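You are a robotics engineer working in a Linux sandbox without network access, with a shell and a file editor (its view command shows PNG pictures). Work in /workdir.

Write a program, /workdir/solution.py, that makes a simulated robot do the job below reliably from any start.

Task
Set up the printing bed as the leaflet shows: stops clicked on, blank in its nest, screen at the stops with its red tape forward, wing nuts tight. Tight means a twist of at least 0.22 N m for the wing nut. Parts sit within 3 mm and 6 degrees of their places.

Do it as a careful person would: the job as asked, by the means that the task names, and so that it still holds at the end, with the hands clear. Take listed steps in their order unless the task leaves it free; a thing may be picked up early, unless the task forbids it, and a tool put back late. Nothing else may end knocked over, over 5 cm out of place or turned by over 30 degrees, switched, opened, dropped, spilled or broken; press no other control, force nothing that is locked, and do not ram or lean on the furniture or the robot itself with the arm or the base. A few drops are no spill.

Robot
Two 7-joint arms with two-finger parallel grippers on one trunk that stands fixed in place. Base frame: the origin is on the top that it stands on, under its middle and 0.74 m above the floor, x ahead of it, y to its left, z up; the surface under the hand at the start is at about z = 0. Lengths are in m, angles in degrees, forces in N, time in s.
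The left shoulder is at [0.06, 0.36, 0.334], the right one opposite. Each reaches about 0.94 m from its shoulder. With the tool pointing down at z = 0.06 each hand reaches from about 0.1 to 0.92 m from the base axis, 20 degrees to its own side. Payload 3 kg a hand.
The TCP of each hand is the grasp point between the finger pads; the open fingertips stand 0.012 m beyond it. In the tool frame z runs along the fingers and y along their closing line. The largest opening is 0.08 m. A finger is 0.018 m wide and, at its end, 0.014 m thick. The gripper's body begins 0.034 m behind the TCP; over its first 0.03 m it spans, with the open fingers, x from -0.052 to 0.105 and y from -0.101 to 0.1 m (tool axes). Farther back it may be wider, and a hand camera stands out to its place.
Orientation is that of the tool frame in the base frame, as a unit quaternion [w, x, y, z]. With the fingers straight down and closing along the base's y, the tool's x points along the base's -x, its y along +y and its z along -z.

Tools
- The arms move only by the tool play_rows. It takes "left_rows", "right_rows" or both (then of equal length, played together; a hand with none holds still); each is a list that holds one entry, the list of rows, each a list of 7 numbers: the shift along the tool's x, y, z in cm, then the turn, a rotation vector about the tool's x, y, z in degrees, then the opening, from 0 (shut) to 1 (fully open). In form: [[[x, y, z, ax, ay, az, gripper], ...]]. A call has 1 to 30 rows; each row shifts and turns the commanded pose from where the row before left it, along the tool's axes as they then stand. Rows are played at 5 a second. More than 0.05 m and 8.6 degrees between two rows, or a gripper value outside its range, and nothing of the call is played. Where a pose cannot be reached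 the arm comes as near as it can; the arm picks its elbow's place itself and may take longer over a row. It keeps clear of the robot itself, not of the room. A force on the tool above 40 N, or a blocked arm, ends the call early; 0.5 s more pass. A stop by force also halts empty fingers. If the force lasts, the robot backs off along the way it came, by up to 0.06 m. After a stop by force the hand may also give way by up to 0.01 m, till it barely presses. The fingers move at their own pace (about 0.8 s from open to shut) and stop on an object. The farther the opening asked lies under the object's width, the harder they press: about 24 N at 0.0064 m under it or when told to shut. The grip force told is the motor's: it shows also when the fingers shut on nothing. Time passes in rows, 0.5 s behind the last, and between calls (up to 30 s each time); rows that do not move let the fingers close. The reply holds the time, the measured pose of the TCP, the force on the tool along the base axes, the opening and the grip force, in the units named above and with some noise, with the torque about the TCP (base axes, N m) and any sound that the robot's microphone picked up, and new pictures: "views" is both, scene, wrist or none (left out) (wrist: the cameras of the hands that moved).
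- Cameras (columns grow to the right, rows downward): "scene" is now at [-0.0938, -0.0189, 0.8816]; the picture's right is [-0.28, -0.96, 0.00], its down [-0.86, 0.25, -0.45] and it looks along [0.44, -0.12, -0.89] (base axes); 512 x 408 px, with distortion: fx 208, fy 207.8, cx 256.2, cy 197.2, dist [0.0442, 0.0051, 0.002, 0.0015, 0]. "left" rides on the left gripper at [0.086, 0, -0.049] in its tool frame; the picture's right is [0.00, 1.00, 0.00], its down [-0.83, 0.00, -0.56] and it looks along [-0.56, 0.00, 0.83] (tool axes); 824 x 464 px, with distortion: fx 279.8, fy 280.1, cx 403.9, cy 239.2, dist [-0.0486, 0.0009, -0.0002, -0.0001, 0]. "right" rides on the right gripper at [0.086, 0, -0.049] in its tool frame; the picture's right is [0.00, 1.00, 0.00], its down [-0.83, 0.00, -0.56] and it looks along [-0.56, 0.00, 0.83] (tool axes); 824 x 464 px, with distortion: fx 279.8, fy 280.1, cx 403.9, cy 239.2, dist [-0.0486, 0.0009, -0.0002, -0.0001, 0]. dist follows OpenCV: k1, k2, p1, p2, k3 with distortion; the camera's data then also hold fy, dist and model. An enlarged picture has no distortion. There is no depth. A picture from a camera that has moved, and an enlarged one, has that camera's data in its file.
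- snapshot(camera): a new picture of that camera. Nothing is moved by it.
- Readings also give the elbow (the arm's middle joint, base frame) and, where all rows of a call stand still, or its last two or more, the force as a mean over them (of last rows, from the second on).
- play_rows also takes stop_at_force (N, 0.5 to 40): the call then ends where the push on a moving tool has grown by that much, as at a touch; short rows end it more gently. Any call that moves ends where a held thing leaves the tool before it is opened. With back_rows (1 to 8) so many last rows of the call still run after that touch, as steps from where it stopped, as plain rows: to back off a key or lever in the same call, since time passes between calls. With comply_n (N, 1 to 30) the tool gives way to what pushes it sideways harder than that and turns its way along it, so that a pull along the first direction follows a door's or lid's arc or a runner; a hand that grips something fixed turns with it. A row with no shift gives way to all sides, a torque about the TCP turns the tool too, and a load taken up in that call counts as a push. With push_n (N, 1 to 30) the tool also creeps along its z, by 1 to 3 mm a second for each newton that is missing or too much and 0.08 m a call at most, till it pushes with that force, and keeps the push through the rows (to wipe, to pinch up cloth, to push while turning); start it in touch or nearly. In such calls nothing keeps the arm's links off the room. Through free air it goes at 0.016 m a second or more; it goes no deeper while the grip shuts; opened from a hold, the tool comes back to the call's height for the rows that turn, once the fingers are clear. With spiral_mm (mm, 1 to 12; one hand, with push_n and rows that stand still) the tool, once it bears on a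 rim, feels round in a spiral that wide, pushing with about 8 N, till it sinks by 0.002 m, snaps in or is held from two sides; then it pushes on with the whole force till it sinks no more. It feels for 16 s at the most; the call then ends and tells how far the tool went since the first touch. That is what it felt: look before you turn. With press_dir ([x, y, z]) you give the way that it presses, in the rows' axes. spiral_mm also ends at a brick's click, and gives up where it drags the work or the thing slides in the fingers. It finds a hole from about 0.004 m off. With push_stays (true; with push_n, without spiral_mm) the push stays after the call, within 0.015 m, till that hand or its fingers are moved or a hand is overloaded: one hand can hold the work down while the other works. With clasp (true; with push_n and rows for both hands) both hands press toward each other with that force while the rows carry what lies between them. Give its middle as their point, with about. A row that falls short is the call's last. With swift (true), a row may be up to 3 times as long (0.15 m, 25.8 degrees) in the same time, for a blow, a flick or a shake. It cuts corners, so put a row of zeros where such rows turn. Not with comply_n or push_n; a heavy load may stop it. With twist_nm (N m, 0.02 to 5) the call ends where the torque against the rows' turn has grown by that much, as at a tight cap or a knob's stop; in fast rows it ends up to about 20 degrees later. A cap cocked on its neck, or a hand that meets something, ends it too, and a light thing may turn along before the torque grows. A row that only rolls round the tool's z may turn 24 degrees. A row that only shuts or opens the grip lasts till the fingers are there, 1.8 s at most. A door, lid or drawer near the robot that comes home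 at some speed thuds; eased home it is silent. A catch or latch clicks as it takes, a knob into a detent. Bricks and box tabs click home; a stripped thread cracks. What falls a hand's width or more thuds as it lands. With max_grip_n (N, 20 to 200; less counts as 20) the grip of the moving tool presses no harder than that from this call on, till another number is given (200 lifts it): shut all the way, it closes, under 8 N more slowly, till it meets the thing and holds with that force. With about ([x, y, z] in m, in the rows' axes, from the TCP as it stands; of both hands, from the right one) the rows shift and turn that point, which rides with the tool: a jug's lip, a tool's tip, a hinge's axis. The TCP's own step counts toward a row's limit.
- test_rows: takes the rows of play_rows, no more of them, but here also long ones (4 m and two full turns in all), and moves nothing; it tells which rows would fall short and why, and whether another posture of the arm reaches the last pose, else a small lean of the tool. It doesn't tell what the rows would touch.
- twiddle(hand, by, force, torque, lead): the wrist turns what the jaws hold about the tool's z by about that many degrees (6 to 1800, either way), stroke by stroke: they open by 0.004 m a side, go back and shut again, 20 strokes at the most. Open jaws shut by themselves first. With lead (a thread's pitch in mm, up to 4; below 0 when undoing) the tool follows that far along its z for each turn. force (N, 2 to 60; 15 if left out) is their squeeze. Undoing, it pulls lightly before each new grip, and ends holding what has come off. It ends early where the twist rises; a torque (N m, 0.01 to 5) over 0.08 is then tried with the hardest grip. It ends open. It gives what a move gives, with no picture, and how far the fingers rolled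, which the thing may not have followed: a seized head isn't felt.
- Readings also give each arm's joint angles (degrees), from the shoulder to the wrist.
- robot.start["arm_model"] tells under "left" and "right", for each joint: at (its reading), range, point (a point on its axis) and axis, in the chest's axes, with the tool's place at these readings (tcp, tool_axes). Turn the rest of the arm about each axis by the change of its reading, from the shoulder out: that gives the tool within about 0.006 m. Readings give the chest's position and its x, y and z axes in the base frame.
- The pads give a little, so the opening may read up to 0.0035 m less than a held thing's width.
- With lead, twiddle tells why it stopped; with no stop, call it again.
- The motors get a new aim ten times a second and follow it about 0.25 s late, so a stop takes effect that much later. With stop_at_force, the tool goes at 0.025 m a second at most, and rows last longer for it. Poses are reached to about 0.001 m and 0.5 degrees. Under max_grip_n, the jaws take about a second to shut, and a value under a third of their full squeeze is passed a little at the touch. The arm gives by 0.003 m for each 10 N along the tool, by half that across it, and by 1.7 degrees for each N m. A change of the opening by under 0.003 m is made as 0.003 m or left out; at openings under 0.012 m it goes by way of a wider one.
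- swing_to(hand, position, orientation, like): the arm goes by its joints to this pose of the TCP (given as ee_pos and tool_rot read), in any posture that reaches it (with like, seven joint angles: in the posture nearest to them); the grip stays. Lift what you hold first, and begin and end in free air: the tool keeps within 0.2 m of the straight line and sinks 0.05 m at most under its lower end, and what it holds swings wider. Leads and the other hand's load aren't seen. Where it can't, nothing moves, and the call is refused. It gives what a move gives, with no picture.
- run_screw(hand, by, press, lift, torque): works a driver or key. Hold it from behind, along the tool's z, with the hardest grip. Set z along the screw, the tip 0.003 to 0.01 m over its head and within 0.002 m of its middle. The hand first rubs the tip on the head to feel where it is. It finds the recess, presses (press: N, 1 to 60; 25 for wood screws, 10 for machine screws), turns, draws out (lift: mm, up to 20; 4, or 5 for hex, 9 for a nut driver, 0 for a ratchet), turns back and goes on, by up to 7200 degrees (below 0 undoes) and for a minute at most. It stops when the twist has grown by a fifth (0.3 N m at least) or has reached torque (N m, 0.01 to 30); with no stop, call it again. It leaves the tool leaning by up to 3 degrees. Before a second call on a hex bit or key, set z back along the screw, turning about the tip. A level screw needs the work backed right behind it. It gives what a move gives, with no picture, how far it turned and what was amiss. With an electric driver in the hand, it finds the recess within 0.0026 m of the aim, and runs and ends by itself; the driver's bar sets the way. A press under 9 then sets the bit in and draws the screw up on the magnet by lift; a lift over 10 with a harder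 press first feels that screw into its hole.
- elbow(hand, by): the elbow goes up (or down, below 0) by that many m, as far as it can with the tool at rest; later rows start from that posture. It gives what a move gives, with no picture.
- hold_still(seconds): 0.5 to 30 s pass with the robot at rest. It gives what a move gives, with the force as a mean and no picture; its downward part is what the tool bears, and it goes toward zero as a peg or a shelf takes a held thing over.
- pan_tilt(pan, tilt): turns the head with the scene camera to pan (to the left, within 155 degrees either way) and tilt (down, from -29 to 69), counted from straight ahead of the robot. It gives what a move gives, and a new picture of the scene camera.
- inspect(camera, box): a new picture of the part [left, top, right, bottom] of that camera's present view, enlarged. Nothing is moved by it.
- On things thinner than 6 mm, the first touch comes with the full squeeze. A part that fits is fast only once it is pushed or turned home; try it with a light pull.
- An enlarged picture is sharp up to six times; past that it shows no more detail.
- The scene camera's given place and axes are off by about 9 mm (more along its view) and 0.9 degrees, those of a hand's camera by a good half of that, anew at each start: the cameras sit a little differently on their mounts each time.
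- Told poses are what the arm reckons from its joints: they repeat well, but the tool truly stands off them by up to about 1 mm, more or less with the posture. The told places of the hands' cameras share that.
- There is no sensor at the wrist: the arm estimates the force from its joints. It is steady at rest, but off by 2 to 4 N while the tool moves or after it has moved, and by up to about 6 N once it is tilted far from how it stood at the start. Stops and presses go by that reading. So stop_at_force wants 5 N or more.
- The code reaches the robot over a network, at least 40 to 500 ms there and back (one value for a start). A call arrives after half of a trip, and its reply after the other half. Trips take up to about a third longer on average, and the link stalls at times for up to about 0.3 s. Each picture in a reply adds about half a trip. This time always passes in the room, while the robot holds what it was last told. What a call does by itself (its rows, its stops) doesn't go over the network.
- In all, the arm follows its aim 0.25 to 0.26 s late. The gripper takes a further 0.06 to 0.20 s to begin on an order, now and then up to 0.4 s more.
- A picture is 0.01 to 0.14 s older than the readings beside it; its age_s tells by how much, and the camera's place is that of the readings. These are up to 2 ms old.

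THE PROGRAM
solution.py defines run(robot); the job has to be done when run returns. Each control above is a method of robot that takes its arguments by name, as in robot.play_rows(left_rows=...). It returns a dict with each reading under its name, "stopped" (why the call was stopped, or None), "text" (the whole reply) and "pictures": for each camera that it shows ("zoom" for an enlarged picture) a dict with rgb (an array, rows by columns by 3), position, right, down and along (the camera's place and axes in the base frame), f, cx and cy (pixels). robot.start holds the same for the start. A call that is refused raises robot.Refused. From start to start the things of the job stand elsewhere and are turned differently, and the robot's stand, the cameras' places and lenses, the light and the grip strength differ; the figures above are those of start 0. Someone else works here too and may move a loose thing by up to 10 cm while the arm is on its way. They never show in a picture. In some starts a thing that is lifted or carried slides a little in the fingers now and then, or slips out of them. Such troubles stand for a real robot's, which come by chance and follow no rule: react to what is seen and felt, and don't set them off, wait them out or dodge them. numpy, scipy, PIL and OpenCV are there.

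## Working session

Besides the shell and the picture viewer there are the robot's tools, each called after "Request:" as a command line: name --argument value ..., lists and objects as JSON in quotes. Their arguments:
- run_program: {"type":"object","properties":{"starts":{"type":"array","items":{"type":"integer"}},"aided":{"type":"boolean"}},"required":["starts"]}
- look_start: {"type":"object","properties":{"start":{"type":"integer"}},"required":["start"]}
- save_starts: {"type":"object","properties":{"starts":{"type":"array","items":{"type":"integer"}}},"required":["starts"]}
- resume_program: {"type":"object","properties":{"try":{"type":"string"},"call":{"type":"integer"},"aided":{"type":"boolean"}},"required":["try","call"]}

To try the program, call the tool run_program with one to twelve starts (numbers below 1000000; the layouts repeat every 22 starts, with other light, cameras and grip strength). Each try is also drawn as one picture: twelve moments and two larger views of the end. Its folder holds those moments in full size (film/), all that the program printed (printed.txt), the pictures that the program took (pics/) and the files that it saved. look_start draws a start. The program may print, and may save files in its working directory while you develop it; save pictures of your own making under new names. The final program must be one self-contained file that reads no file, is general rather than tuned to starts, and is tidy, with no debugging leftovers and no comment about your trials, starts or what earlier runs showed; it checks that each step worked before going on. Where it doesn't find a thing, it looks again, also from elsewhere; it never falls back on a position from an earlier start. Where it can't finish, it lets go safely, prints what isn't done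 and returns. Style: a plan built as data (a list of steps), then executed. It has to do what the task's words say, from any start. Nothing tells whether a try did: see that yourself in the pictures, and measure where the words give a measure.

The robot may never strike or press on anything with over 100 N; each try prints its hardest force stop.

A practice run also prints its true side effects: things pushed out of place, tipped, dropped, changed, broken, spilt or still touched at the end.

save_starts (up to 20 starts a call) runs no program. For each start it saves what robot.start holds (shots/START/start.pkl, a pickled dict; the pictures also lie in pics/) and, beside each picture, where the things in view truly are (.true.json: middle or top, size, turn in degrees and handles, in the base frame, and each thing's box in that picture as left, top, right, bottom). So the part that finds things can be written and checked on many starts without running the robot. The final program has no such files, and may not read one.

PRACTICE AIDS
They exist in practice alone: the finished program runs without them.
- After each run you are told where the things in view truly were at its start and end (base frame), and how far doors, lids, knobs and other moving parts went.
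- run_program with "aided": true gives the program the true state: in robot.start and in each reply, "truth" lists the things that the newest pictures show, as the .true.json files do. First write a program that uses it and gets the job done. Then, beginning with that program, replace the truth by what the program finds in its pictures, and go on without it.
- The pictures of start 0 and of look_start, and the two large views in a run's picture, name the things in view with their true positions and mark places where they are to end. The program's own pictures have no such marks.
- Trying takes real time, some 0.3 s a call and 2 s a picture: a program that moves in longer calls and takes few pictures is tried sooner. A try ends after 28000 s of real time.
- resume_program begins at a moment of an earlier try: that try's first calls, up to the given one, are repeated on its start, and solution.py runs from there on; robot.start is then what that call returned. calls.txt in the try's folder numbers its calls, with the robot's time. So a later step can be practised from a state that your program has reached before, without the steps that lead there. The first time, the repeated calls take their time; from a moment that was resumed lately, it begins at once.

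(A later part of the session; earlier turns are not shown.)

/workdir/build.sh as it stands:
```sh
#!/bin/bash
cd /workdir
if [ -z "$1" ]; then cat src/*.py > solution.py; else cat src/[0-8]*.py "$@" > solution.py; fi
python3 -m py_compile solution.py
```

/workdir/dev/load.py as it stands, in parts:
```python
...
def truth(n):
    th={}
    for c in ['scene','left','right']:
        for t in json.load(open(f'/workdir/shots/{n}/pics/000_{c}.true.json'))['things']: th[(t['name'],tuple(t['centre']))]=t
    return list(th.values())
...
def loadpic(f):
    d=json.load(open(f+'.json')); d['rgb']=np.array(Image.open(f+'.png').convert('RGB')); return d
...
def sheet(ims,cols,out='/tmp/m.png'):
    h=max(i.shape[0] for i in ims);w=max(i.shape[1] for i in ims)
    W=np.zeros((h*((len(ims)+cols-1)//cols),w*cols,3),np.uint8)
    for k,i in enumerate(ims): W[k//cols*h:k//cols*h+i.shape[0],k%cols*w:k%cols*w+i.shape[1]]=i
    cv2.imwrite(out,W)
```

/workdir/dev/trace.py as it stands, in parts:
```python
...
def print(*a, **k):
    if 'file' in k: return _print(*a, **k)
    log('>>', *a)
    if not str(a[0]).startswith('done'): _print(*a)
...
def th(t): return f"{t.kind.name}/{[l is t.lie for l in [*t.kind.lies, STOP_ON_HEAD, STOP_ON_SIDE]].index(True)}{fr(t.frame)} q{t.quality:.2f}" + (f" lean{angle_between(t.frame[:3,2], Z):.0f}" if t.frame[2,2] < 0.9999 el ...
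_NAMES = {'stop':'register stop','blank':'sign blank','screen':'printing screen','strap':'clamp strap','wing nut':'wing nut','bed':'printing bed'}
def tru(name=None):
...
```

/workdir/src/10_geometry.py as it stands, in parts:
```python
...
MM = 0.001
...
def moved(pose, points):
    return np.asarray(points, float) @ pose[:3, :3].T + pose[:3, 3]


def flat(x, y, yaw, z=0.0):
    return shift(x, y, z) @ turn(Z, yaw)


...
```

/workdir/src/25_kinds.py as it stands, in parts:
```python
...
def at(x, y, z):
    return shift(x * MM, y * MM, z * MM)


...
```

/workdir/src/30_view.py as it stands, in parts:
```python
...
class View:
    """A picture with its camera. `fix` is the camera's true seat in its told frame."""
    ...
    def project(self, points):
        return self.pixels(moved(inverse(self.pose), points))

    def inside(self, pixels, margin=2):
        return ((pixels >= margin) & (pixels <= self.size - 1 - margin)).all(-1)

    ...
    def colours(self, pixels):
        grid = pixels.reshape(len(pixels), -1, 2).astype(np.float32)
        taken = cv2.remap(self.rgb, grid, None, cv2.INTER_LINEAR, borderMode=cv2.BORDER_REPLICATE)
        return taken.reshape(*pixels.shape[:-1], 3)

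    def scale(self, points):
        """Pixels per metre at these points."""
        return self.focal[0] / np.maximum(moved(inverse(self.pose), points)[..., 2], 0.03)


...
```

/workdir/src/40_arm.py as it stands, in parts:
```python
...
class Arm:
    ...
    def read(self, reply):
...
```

```bash
cd /workdir && for s in 17 8 2; do echo == $s; grep "TAKE\|TEST\|RETRIEVED\|DRAG" runs/051_start$s/trace.txt | cut -c1-150 | head -48; done
```

```text
== 17
[ 104.5 #57] TAKE left wing nut/1(257.5,-325.6,0.0 y53.2) q0.54 right tool (259.2,-323.4,16.5 y53.2 p-38)
[ 159.0 #89] TAKE left wing nut/0(553.2,332.7,0.0 y-150.6) q0.00 fit tool (553.2,332.7,15.5 y-60.6 p0)
[ 196.6 #108] >> TEST let go wing nut mm before the foot [454, 6]
[ 198.3 #117] RETRIEVED False wing nut/1(130.0,-176.3,0.0 y179.5) q0.57 wing nut/5(584.1,-193.8,0.0 y1.2) q0.47 [('ng nut', [127, -175, 8], -89, 90), 
[ 198.3 #117] TAKE left wing nut/1(130.0,-176.3,0.0 y179.5) q0.57 shunt tool (126.3,-176.3,16.4 y-0.5 p-30)
[ 255.4 #144] TAKE right wing nut/1(478.6,350.0,0.0 y-148.6) q0.00 right tool (476.2,348.6,16.5 y-148.6 p-38)
[ 303.4 #175] TAKE left wing nut/0(459.9,-222.6,0.0 y74.1) q0.00 fit tool (459.9,-222.6,15.5 y-15.9 p0)
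[ 336.4 #195] >> TEST let go wing nut mm before the foot [10, 6]
[ 394.3 #235] RETRIEVED False wing nut/5(584.1,-193.8,0.0 y1.2) q0.47 wing nut/0(565.2,84.5,0.0 y90.7) q0.41 [('ng nut', [567, 84, 12], 176, 24), ('ng
[ 394.3 #235] TAKE right wing nut/0(565.2,84.5,0.0 y90.7) q0.41 shunt tool (561.3,84.5,16.0 y-179.3 p-52)
[ 632.4 #369] TAKE left wing nut/2(388.8,-33.8,27.4 y-156.2) q0.48 lean25 shunt tool (393.4,-40.6,41.7 y-67.0 p4)
[ 772.3 #435] TAKE left wing nut/3(252.3,-70.5,29.0 y16.7) q0.41 lean6 shunt tool (255.7,-76.9,45.2 y-73.5 p-49)
[1070.6 #583] TAKE left wing nut/2(243.3,-70.2,30.2 y-162.9) q0.46 lean7 shunt tool (243.4,-70.3,47.0 y92.1 p29)
[1357.2 #727] TAKE left wing nut/2(408.8,-18.9,28.2 y-161.6) q0.44 lean11 shunt tool (409.8,-28.3,43.6 y-71.6 p-52)
[1402.8 #739] TAKE right wing nut/2(409.3,-19.1,28.1 y-163.4) q0.44 lean10 shunt tool (412.5,-22.4,44.0 y106.7 p-20)
[1415.5 #745] TAKE left wing nut/2(413.9,-23.8,30.0 y17.9) q0.41 lean16 shunt tool (415.4,-22.7,46.3 y-58.4 p-37)
[1748.4 #907] TAKE left wing nut/3(249.6,-67.2,30.0 y16.6) q0.43 lean7 shunt tool (253.0,-75.5,45.6 y-73.4 p-52)
[1777.6 #911] TAKE left wing nut/1(253.6,-68.3,28.8 y-162.6) q0.40 shunt tool (256.0,-75.9,44.8 y-72.6 p-52)
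[1793.7 #915] TAKE left wing nut/3(249.4,-69.8,29.2 y17.1) q0.47 lean4 shunt tool (252.6,-77.7,45.0 y-72.9 p-52)
[1830.2 #927] TAKE right wing nut/2(248.4,-67.5,29.0 y16.6) q0.48 lean9 shunt tool (252.1,-76.4,44.4 y-73.4 p-52)
[1848.7 #935] TAKE left wing nut/3(248.6,-71.3,29.0 y17.2) q0.46 lean8 shunt tool (251.0,-76.6,45.8 y-73.2 p-45)
[1867.2 #942] TAKE left wing nut/3(249.0,-69.0,29.9 y16.9) q0.52 lean6 shunt tool (252.4,-77.4,45.6 y-73.1 p-52)
[1907.7 #954] TAKE right wing nut/2(248.5,-67.8,29.0 y16.6) q0.48 lean9 shunt tool (252.0,-76.8,44.4 y-73.4 p-52)
[1938.5 #964] TAKE left wing nut/1(244.2,-66.1,28.8 y107.7) q0.42 shunt tool (244.4,-70.0,44.8 y-87.3 p-52)
[1976.3 #974] TAKE left wing nut/2(242.0,-70.4,28.8 y-162.7) q0.52 shunt tool (242.0,-69.1,45.2 y92.3 p29)
[2124.1 #1043] TAKE left wing nut/2(246.2,-67.6,30.5 y107.1) q0.44 lean9 shunt tool (246.5,-68.1,47.3 y92.1 p29)
[2276.4 #1113] TAKE left wing nut/2(246.3,-67.5,30.5 y107.0) q0.44 lean10 shunt tool (246.6,-68.1,47.4 y92.0 p29)
[2425.8 #1183] TAKE right wing nut/3(250.6,-72.7,29.0 y17.1) q0.41 lean6 shunt tool (252.0,-75.1,44.8 y-72.9 p-52)
[2471.5 #1193] TAKE right wing nut/3(248.1,-68.2,28.9 y16.7) q0.51 lean4 shunt tool (251.5,-75.5,44.9 y-73.3 p-52)
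[2607.4 #1268] TAKE left wing nut/2(246.3,-67.5,30.5 y107.3) q0.45 lean9 shunt tool (246.6,-68.0,47.3 y92.3 p29)
[2763.7 #1341] TAKE left wing nut/3(249.4,-72.2,26.2 y17.0) q0.45 lean6 shunt tool (251.4,-76.9,42.5 y-73.0 p-35)
[2801.5 #1349] TAKE left wing nut/3(248.1,-67.5,26.1 y16.6) q0.45 lean3 shunt tool (251.4,-77.4,42.2 y106.6 p25)
[3096.4 #1504] TAKE left wing nut/2(239.8,-63.2,39.1 y-166.5) q0.42 lean41 shunt tool (246.0,-73.6,50.4 y-72.8 p-12)
[3536.2 #1739] TAKE left wing nut/3(276.4,-82.2,21.0 y4.4) q0.46 shunt tool (275.7,-81.2,37.4 y124.4 p29)
[3783.6 #1868] TAKE left wing nut/2(390.2,-32.6,27.8 y-156.9) q0.44 lean27 shunt tool (395.4,-39.9,41.8 y-67.1 p2)
[4074.7 #2018] TAKE left wing nut/2(240.8,-67.9,31.5 y-163.9) q0.42 lean12 shunt tool (242.2,-68.5,48.3 y91.1 p29)
[4340.9 #2154] TAKE left wing nut/4(246.3,-83.1,23.3 y95.9) q0.44 lean8 right tool (244.7,-78.5,37.2 y-84.1 p-5)
[4622.4 #2298] TAKE right wing nut/3(248.5,-69.4,29.0 y17.3) q0.45 lean1 shunt tool (248.5,-70.8,45.4 y-72.7 p29)
[4970.6 #2453] TAKE right wing nut/3(248.4,-68.5,29.6 y17.3) q0.46 lean6 shunt tool (248.9,-71.3,45.7 y-72.8 p24)
[5235.9 #2584] TAKE left wing nut/0(390.8,-32.9,25.1 y23.5) q0.41 lean33 fit tool (394.2,-40.8,38.1 y-66.5 p-33)
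[5527.4 #2733] TAKE left wing nut/2(240.8,-68.5,28.8 y-163.4) q0.44 lean13 shunt tool (244.7,-72.4,44.4 y-73.0 p16)
[5763.2 #2859] TAKE left wing nut/0(390.9,-34.2,25.1 y23.4) q0.40 lean33 fit tool (394.2,-42.0,38.1 y-66.7 p-33)
[5890.6 #2931] TAKE right wing nut/3(400.8,-22.2,34.0 y113.3) q0.46 lean32 shunt tool (410.1,-28.5,47.8 y-66.7 p-52)
[5928.4 #2937] TAKE left wing nut/5(584.1,-193.8,0.0 y1.2) q0.47 shunt tool (576.2,-194.0,16.0 y-178.8 p-52)
[5964.7 #2950] >> TEST FAILED too many setbacks with the first wing nut
[5964.7 #2950] TAKE left stop/0(486.6,155.9,0.0 y-0.0) q0.90 fit tool (486.6,155.9,19.5 y-60.0 p0)
[6014.1 #2970] >> TEST let go stop mm before the foot [325, 11, 168]
[6015.8 #2973] RETRIEVED False stop/0(408.2,169.9,0.0 y-0.0) q0.89 stop/0(253.2,80.8,0.0 y-0.0) q0.82 stop/1(570.9,-180.0,0.0 y18.3) q0.70 [('r stop',
== 8
[  95.8 #56] TAKE left wing nut/1(285.8,-309.5,0.0 y108.7) q0.56 shunt tool (285.0,-307.1,13.5 y108.7 p0)
[ 144.8 #86] TAKE left wing nut/1(461.5,242.3,0.0 y-30.1) q0.00 right tool (463.9,240.9,16.5 y-30.1 p-38)
[ 184.4 #114] TAKE left wing nut/0(463.6,243.2,0.0 y164.5) q0.00 fit tool (463.6,243.2,15.5 y-105.5 p0)
[ 190.3 #118] TAKE left wing nut/0(465.3,241.2,0.0 y-19.7) q0.69 fit tool (465.3,241.2,15.5 y-109.7 p0)
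[ 218.8 #136] >> TEST let go wing nut mm before the foot [12, 173]
[ 329.6 #207] RETRIEVED False wing nut/1(412.2,-298.4,0.0 y179.7) q0.54 wing nut/3(266.3,-191.6,55.4 y-18.1) q0.41 lean31 [('ng nut', [571, -86, 13], 
[ 329.6 #207] TAKE left wing nut/3(266.3,-191.6,55.4 y-18.1) q0.41 lean31 right tool (267.0,-198.3,70.1 y-18.1 p-38)
[ 519.0 #302] TAKE left wing nut/0(380.1,-168.2,51.9 y10.0) q0.41 lean36 fit tool (381.8,-177.2,64.4 y-79.8 p-36)
[ 534.2 #306] TAKE left wing nut/5(379.1,-161.1,47.5 y100.8) q0.42 right tool (379.4,-162.5,63.8 y-79.2 p28)
[ 649.3 #368] TAKE right wing nut/2(395.2,-148.4,28.9 y-81.4) q0.44 lean31 shunt tool (400.1,-138.9,42.9 y98.6 p-52)
[ 676.3 #372] TAKE right wing nut/3(395.2,-145.8,21.6 y-168.9) q0.41 lean4 shunt tool (394.7,-138.5,37.9 y101.2 p-49)
[ 706.2 #378] TAKE left wing nut/1(403.9,-145.4,21.2 y12.1) q0.45 lean9 shunt tool (404.7,-145.1,38.0 y-92.9 p29)
[ 814.8 #437] TAKE left wing nut/3(228.8,-178.6,30.3 y-168.5) q0.48 lean8 shunt tool (231.7,-179.3,46.4 y-63.4 p27)
[1040.8 #548] TAKE left wing nut/4(400.5,-140.8,22.5 y-72.4) q0.48 lean6 shunt tool (399.6,-143.3,38.7 y-87.5 p25)
[1251.9 #655] TAKE left wing nut/4(231.3,-171.4,23.1 y-89.3) q0.43 lean8 shunt tool (233.0,-173.2,39.0 y-74.3 p29)
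[1476.3 #763] TAKE left wing nut/4(231.4,-164.6,28.1 y-89.4) q0.45 lean8 right tool (232.5,-169.3,42.0 y90.6 p-5)
[1710.2 #874] TAKE left wing nut/4(231.9,-164.9,27.8 y-87.7) q0.52 lean7 right tool (232.9,-169.7,41.8 y92.3 p-5)
[1969.5 #985] TAKE left wing nut/0(261.0,-186.8,50.8 y2.2) q0.40 lean26 fit tool (261.2,-193.5,64.7 y-87.9 p-26)
[2192.7 #1074] TAKE left wing nut/3(237.2,-163.2,30.7 y22.7) q0.41 lean21 shunt tool (235.2,-170.8,45.3 y-70.4 p10)
[2310.2 #1134] TAKE right wing nut/2(395.4,-148.2,28.8 y-80.8) q0.43 lean31 shunt tool (400.2,-138.8,42.9 y99.2 p-52)
[2329.7 #1138] TAKE right wing nut/3(396.1,-148.8,26.5 y-167.1) q0.43 lean22 shunt tool (394.2,-136.7,40.4 y102.9 p-52)
[2565.7 #1250] TAKE left wing nut/4(232.7,-164.8,27.3 y-84.3) q0.44 lean5 right tool (234.1,-169.8,41.2 y95.7 p-2)
[2841.4 #1384] TAKE right wing nut/2(237.0,-179.0,29.5 y11.0) q0.53 lean5 shunt tool (235.6,-170.2,45.2 y101.0 p-52)
[2883.8 #1399] TAKE right wing nut/2(237.5,-177.7,28.9 y11.2) q0.48 lean3 shunt tool (236.8,-169.6,44.8 y101.2 p-52)
[2889.8 #1404] TAKE right wing nut/1(231.5,-178.5,29.7 y-168.2) q0.50 lean6 shunt tool (231.0,-174.0,45.6 y116.7 p-53)
[2932.8 #1416] TAKE right wing nut/3(231.9,-179.3,29.6 y-168.5) q0.49 lean5 shunt tool (231.2,-176.3,45.4 y116.5 p-52)
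[3094.0 #1509] TAKE right wing nut/1(412.2,-298.4,0.0 y179.7) q0.54 shunt tool (414.2,-299.6,16.4 y89.7 p-30)
[3131.9 #1519] TAKE right wing nut/2(502.1,-250.7,-0.0 y-154.8) q0.50 shunt tool (498.1,-252.5,15.4 y25.2 p-15)
[3176.5 #1547] TAKE right wing nut/2(321.7,183.1,0.0 y0.3) q0.00 right tool (324.5,183.1,16.5 y0.3 p-38)
[3226.2 #1576] TAKE right wing nut/0(351.8,-609.9,0.0 y104.5) q0.00 fit tool (351.8,-609.9,15.5 y14.5 p0)
[3259.8 #1594] >> TEST let go wing nut mm before the foot [12, 12]
[3311.8 #1636] RETRIEVED False wing nut/2(249.4,-175.9,23.7 y-166.9) q0.42 lean15 wing nut/5(617.4,-334.8,0.0 y88.3) q0.42 [('ng nut', [571, -86, 13],
[3311.8 #1636] TAKE right wing nut/5(617.4,-334.8,0.0 y88.3) q0.42 right tool (617.4,-336.9,16.3 y-91.7 p-45)
[3465.2 #1709] TAKE left wing nut/3(420.9,-139.0,21.6 y-76.8) q0.42 lean4 shunt tool (420.8,-139.1,38.0 y-121.7 p33)
[3551.2 #1752] TAKE right wing nut/1(627.1,-331.2,0.0 y89.9) q0.41 shunt tool (627.1,-341.1,16.0 y-90.1 p-52)
[3671.3 #1812] TAKE left wing nut/3(421.0,-139.0,21.6 y-76.7) q0.42 lean4 shunt tool (420.6,-139.2,38.0 y-121.6 p32)
[3772.3 #1865] TAKE left wing nut/0(572.4,-84.0,0.0 y91.2) q0.44 shunt tool (566.8,-84.1,16.5 y-178.8 p-35)
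[3839.6 #1894] TAKE left wing nut/0(410.1,53.2,0.0 y-179.3) q0.00 fit tool (410.1,53.2,15.5 y-89.3 p0)
[3876.7 #1919] >> TEST recovered first wing nut
[3876.7 #1919] TAKE left stop/0(499.0,-65.8,0.0 y-0.0) q0.89 fit tool (499.0,-65.8,19.5 y-0.0 p0)
[3906.7 #1937] >> TEST let go stop mm before the foot [36, 236, 105]
[3908.2 #1940] RETRIEVED False stop/0(348.4,66.2,0.0 y-0.0) q0.89 stop/0(479.2,121.4,0.0 y-0.0) q0.87 stop/1(546.6,-277.2,0.0 y83.6) q0.83 [('r stop',
[3908.2 #1940] TAKE left stop/0(479.2,121.4,0.0 y-0.0) q0.87 fit tool (479.2,121.4,19.5 y-90.0 p0)
[3962.0 #1966] >> TEST recovered side stop
== 2
[  84.8 #55] TAKE left wing nut/1(254.9,-295.8,0.0 y19.0) q0.64 right tool (255.8,-295.5,16.3 y-161.0 p27)
[ 124.6 #85] TAKE left wing nut/0(551.3,362.7,0.0 y120.2) q0.00 fit tool (551.3,362.7,15.5 y30.2 p0)
[ 151.5 #105] >> TEST let go wing nut mm before the foot [7, 400]
[ 203.8 #151] RETRIEVED False wing nut/1(180.1,-352.7,0.0 y-96.7) q0.62 wing nut/3(587.4,-201.6,0.0 y179.6) q0.45 [('ng nut', [576, -167, 16], 0, 58),
[ 203.8 #151] TAKE right wing nut/1(180.1,-352.7,0.0 y-96.7) q0.62 shunt tool (187.9,-353.6,16.0 y-6.7 p-52)
[ 263.5 #194] TAKE right wing nut/1(399.9,-606.6,0.0 y-120.1) q0.00 right tool (398.5,-609.0,16.5 y-120.1 p-38)
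[ 268.5 #198] TAKE right wing nut/1(399.4,-609.8,0.0 y-101.2) q0.47 right tool (398.9,-612.5,16.5 y-101.2 p-38)
[ 410.1 #301] RETRIEVED False wing nut/3(587.4,-201.6,0.0 y179.6) q0.45 wing nut/5(269.2,-37.2,57.8 y14.3) q0.45 lean41 [('ng nut', [576, -167, 16], 0
[ 410.1 #301] TAKE right wing nut/5(269.2,-37.2,57.8 y14.3) q0.45 lean41 right tool (269.9,-28.9,71.3 y14.3 p-45)
[ 428.4 #307] TAKE left wing nut/5(270.2,-40.0,47.6 y99.9) q0.43 lean1 right tool (269.9,-38.1,63.8 y99.9 p27)
[ 577.1 #391] TAKE right wing nut/5(268.2,-37.2,57.7 y19.1) q0.45 lean40 right tool (268.9,-28.7,71.4 y19.1 p-45)
[ 700.7 #462] TAKE left wing nut/3(247.0,-53.8,26.2 y7.7) q0.43 lean7 shunt tool (249.5,-60.4,42.6 y-82.6 p-48)
[ 831.2 #532] TAKE left wing nut/3(247.2,-53.9,29.0 y8.2) q0.45 lean8 shunt tool (249.7,-60.0,45.6 y-82.3 p-46)
[ 861.5 #544] TAKE right wing nut/3(246.9,-51.2,29.0 y9.2) q0.51 lean6 shunt tool (249.7,-58.7,44.9 y-80.9 p-51)
[ 892.1 #556] TAKE left wing nut/3(245.4,-51.7,29.1 y11.0) q0.47 lean11 shunt tool (248.3,-62.0,45.3 y-79.0 p-35)
[ 929.7 #571] TAKE right wing nut/3(245.1,-51.3,28.8 y9.1) q0.52 lean2 shunt tool (246.5,-58.8,45.0 y-80.9 p-51)
[ 941.7 #579] TAKE left wing nut/1(240.5,-48.6,29.9 y100.7) q0.43 lean9 shunt tool (242.2,-53.7,45.4 y-94.4 p-55)
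[ 964.0 #590] TAKE left wing nut/1(237.1,-54.8,29.7 y-171.0) q0.41 lean7 shunt tool (238.8,-54.4,46.0 y84.4 p32)
[1062.6 #646] TAKE left wing nut/3(245.9,-54.3,29.0 y10.1) q0.50 lean8 shunt tool (248.7,-60.4,45.5 y-80.4 p-47)
[1083.7 #653] TAKE left wing nut/1(241.1,-49.5,29.0 y99.1) q0.50 lean4 shunt tool (241.8,-53.6,44.9 y-95.9 p-52)
[1092.4 #659] TAKE left wing nut/2(237.0,-55.9,29.5 y-170.1) q0.47 lean8 shunt tool (237.8,-52.5,45.5 y84.5 p22)
[1408.7 #837] TAKE right wing nut/3(245.7,-53.7,29.1 y10.2) q0.45 lean6 shunt tool (248.9,-61.4,44.8 y-79.7 p-52)
[1463.1 #851] TAKE left wing nut/3(245.3,-51.2,29.1 y10.4) q0.48 lean9 shunt tool (247.9,-60.6,45.0 y100.4 p25)
[1483.5 #859] TAKE left wing nut/5(251.5,-65.4,40.4 y8.4) q0.50 lean46 shunt tool (247.7,-55.5,53.2 y-80.7 p1)
[1598.9 #926] TAKE left wing nut/3(245.8,-54.4,29.0 y10.5) q0.49 lean8 shunt tool (248.6,-60.5,45.5 y-80.0 p-47)
[1642.5 #939] TAKE right wing nut/1(246.8,-51.2,29.0 y9.4) q0.50 lean6 shunt tool (249.4,-59.3,44.8 y-80.6 p-52)
[1766.8 #1012] TAKE right wing nut/3(245.7,-54.3,29.0 y10.0) q0.45 lean7 shunt tool (248.6,-60.8,45.4 y-80.4 p-48)
[1819.1 #1026] TAKE left wing nut/1(245.1,-50.6,29.0 y10.1) q0.51 lean8 shunt tool (247.5,-60.3,45.0 y100.1 p25)
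[2085.7 #1167] TAKE left wing nut/3(245.8,-51.9,28.8 y9.1) q0.44 shunt tool (246.7,-57.4,45.3 y-80.9 p-35)
[2123.4 #1175] TAKE left wing nut/3(246.6,-49.4,28.8 y8.8) q0.40 shunt tool (248.2,-59.5,45.0 y98.8 p25)
[2136.1 #1180] TAKE left wing nut/5(247.4,-65.7,40.4 y-172.6) q0.42 lean46 shunt tool (247.6,-55.2,53.2 y-81.7 p1)
[2234.9 #1237] TAKE left wing nut/3(245.6,-54.1,29.0 y9.9) q0.46 lean7 shunt tool (247.0,-57.9,45.0 y99.9 p25)
[2259.6 #1242] TAKE left wing nut/5(247.6,-65.9,40.3 y-172.5) q0.46 lean46 shunt tool (247.5,-55.5,53.2 y-80.8 p1)
[2364.1 #1301] TAKE left wing nut/3(238.6,-54.3,27.8 y-169.5) q0.43 lean9 shunt tool (238.9,-55.6,44.2 y-94.9 p-43)
[2387.1 #1306] TAKE left wing nut/2(236.6,-53.3,27.6 y-171.3) q0.46 lean9 shunt tool (237.6,-53.4,44.4 y83.7 p29)
[2489.3 #1364] TAKE left wing nut/3(245.7,-54.3,29.0 y8.8) q0.45 lean7 shunt tool (247.0,-58.0,45.0 y98.8 p25)
[2597.8 #1422] TAKE left wing nut/3(245.8,-54.1,29.0 y10.5) q0.49 lean7 shunt tool (247.2,-57.8,45.0 y100.5 p25)
[2724.3 #1493] TAKE left wing nut/3(247.2,-53.7,29.0 y9.4) q0.45 lean9 shunt tool (248.5,-56.9,45.0 y99.4 p25)
[2979.1 #1640] TAKE left wing nut/2(237.9,-51.4,26.8 y-170.8) q0.45 lean6 shunt tool (238.7,-51.1,43.5 y84.2 p29)
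[3072.0 #1697] TAKE left wing nut/3(245.8,-54.3,29.0 y9.1) q0.45 lean7 shunt tool (247.1,-58.1,45.0 y99.1 p25)
[3175.5 #1755] TAKE left wing nut/3(245.6,-54.3,29.0 y10.3) q0.46 lean7 shunt tool (247.0,-57.9,45.0 y100.3 p25)
[3198.2 #1760] TAKE left wing nut/5(251.3,-65.5,40.5 y8.0) q0.50 lean47 shunt tool (247.5,-55.5,53.2 y-81.1 p2)
[3291.7 #1817] TAKE left wing nut/3(247.0,-52.8,26.1 y10.2) q0.44 lean4 shunt tool (248.2,-57.0,42.2 y100.2 p25)
[3314.4 #1823] >> TEST FAILED too many setbacks with the first wing nut
[3314.4 #1823] TAKE left stop/0(502.1,261.0,0.0 y-0.0) q0.91 fit tool (502.1,261.0,19.5 y-150.0 p0)
[3352.6 #1842] >> TEST let go stop mm before the foot [219, 210, 52]
[3362.1 #1851] RETRIEVED False stop/0(364.0,82.2,0.0 y-0.0) q0.92 stop/0(373.5,125.3,0.0 y-0.0) q0.89 stop/1(530.0,-216.8,0.0 y112.0) q0.84 [('r stop'
[3362.1 #1851] TAKE left stop/0(364.0,82.2,0.0 y-0.0) q0.92 fit tool (364.0,82.2,19.5 y-90.0 p0)
```

```bash
cd /workdir && mv src src_trial && mv src_048 src && ./build.sh && cmp solution.py final_048.py && for d in runs/048_*; do cmp solution.py $d/solution.py || echo differs $d; done; echo same; grep -c "^done" runs/048_*/printed.txt; ls runs/048_start116/film; cat /tmp/blanks.py; sed -n 1,40p /tmp/meas.py | cut -c1-200; grep -n "truth\|open(\|pickle\|start [0-9]" solution.py | head; awk 'length>120' solution.py | wc -l
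```

```text
same
runs/048_start116/printed.txt:9
runs/048_start117/printed.txt:9
runs/048_start118/printed.txt:9
runs/048_start119/printed.txt:9
runs/048_start120/printed.txt:9
runs/048_start121/printed.txt:9
runs/048_start122/printed.txt:9
runs/048_start123/printed.txt:8
runs/048_start124/printed.txt:9
runs/048_start125/printed.txt:9
runs/048_start132/printed.txt:9
runs/048_start137/printed.txt:9
00_0s.png
01_36s.png
02_90s.png
03_129s.png
04_185s.png
05_286s.png
06_394s.png
07_604s.png
08_705s.png
09_836s.png
10_1029s.png
11_1182s.png
exec(open('/workdir/dev/load.py').read())
exec(open('/tmp/meas.py').read().split('for n,')[0])
import os
run=sys.argv[1]
ims=[];ends=[]
for n,(b,*_) in D.items():
    bed=flat(b[0]*MM,b[1]*MM,b[2])@at(0,-11.65,0)
    pts=moved(bed,[[x*MM,y*MM,0.026] for x in (-50,-35,35,50) for y in (-18,0,18)])
    fs=sorted(glob.glob(f'runs/{run}_start{n}/pics/*_zoom.json'),key=lambda f:int(os.path.basename(f).split('_')[0]))
    last=None
    for f in fs[:len(fs)*3//4]:
        v=View(loadpic(f[:-5])); u=v.project(pts)
        if v.inside(u).all():
            c=v.colours(u); 
            if ((c.min(1)>150)&(c.max(1)-c.min(1)<45)).mean()>0.7 and v.scale(pts[0])>1500: last=(f,v)
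            if last and ((c[:,2]-c[:,0])>40).mean()>0.5: break
    f,v=last; im=cv2.resize(v.rgb.astype(np.uint8)[...,::-1],(412,232)); cv2.putText(im,f'{n} {os.path.basename(f)[:4]}',(4,16),0,0.55,(0,255,255),2); ims.append(im)
sheet(ims,3)
import numpy as np
D={
104:((324,-22,-173),(322,-10,-173),[(273,-94),(392,-79)],[(253,57),(426,4),(372,72)],[(273,-95),(392,-79)]),
105:((342,-88,17),(346,-100,16),[(381,-8),(266,-42)],[(425,-154),(246,-129),(310,-188)],[(381,-8),(266,-42)]),
106:((395,-94,-93),(384,-94,-93),[(464,-38),(457,-158)],[(305,-150),(389,11),(312,-30)],[(464,-38),(458,-158)]),
107:((342,-180,-1),(343,-193,-1),[(283,-113),(403,-114)],[(401,-267),(281,-266),(237,-190)],[(283,-113),(403,-115)]),
108:((390,-137,167),(393,-125,167),[(318,-188),(435,-214)],[(351,-39),(468,-66),(495,-148)],[(317,-188),(434,-215)]),
109:((392,-38,-9),(391,-50,-9),[(343,37),(462,18)],[(320,-114),(287,-34),(438,-133)],[(462,18),(343,37)]),
110:((357,-131,-90),(344,-131,-90),[(423,-191),(423,-71)],[(270,-191),(270,-71),(345,-26)],[(423,-191),(423,-71)]),
111:((353,-130,-91),(341,-131,-90),[(420,-71),(418,-191)],[(267,-70),(342,-26),(266,-190)],[(419,-71),(418,-191)]),
112:((333,-83,10),(334,-94,10),[(261,-29),(379,-7)],[(289,-179),(407,-157),(232,-113)],[(262,-29),(380,-7)]),
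113:((355,-131,-90),(344,-130,-90),[(422,-191),(422,-71)],[(269,-71),(269,-191),(343,-26)],[(421,-70),(422,-190)]),
114:((361,-113,87),(373,-114,87),[(298,-50),(292,-169)],[(450,-57),(367,-218),(444,-177)],[(298,-49),(292,-169)]),
115:((346,503,167),(348,515,167),[(389,425),(272,453)],[(307,601),(424,574),(450,491)],[(272,453),(389,425)])}
for n,(b,s,st,sp,nu) in D.items():
    a=np.radians(b[2]);R=np.array([[np.cos(a),np.sin(a)],[-np.sin(a),np.cos(a)]])
    L=lambda p:R@(np.array(p[:2])-b[:2])+[0,11.65]
    w=lambda P,T:max(min(np.linalg.norm(L(p)-t) for t in T) for p in P)
    S=[(-60,78.1),(60,78.1)]
    print(n,'screen %.1f mm %d deg'%(np.linalg.norm(L(s)),s[2]-b[2]),'straps %.1f'%w(st,S),'stops %.1f'%w(sp,[(-104.6,0),(-60,-74.6),(60,-74.6)]),'nuts %.1f'%w(nu,S))
0
```

```bash
cd /workdir && python3 /tmp/blanks.py 048 2>&1 | tail -3
```

```text
    f,v=last; im=cv2.resize(v.rgb.astype(np.uint8)[...,::-1],(412,232)); cv2.putText(im,f'{n} {os.path.basename(f)[:4]}',(4,16),0,0.55,(0,255,255),2); ims.append(im)
    ^^^
TypeError: cannot unpack non-iterable NoneType object
```

View /tmp/m.png

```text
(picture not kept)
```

```bash
cd /workdir && cat > /tmp/blanks48.py <<'E'
exec(open('/workdir/dev/load.py').read())
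import os
ims=[]
for n in (116,117,118,119,120,121,122,123,124,125,132,137):
    B=[t for t in truth(n%22) if t['name']=='printing bed'][0]
    bed=flat(*B['centre'][:2],B['yaw'])@at(0,-11.65,0)
    pts=moved(bed,[[x*MM,y*MM,0.026] for x in (-40,-30,30,40) for y in (-10,0,10)])
    fs=sorted(glob.glob(f'runs/048_start{n}/pics/*_zoom.json'),key=lambda f:int(os.path.basename(f).split('_')[0]))
    last=None
    for f in fs[:len(fs)*3//4]:
        v=View(loadpic(f[:-5])); u=v.project(pts)
        if v.inside(u).all():
            c=v.colours(u)
            if ((c.min(1)>150)&(c.max(1)-c.min(1)<45)).mean()>0.55 and v.scale(pts[0])>1500: last=(f,v)
            if last and ((c[:,2]-c[:,0])>40).mean()>0.5: break
    if not last: print('none',n); continue
    f,v=last; im=cv2.resize(v.rgb.astype(np.uint8)[...,::-1],(495,279)); cv2.putText(im,f'{n} {os.path.basename(f)[:4]}',(4,16),0,0.55,(0,255,255),2); ims.append(im)
sheet(ims,3,'/tmp/b48.png')
ends=[cv2.imread(f'runs/048_start{n}/film.png')[600:,:] for n in (116,117,118,119,120,121,122,124,125,132,137)]
for k,g in enumerate((ends[:4],ends[4:8],ends[8:])): sheet(g,1,f'/tmp/e48_{k}.png')
E
python3 /tmp/blanks48.py
```

```text
none 132
```

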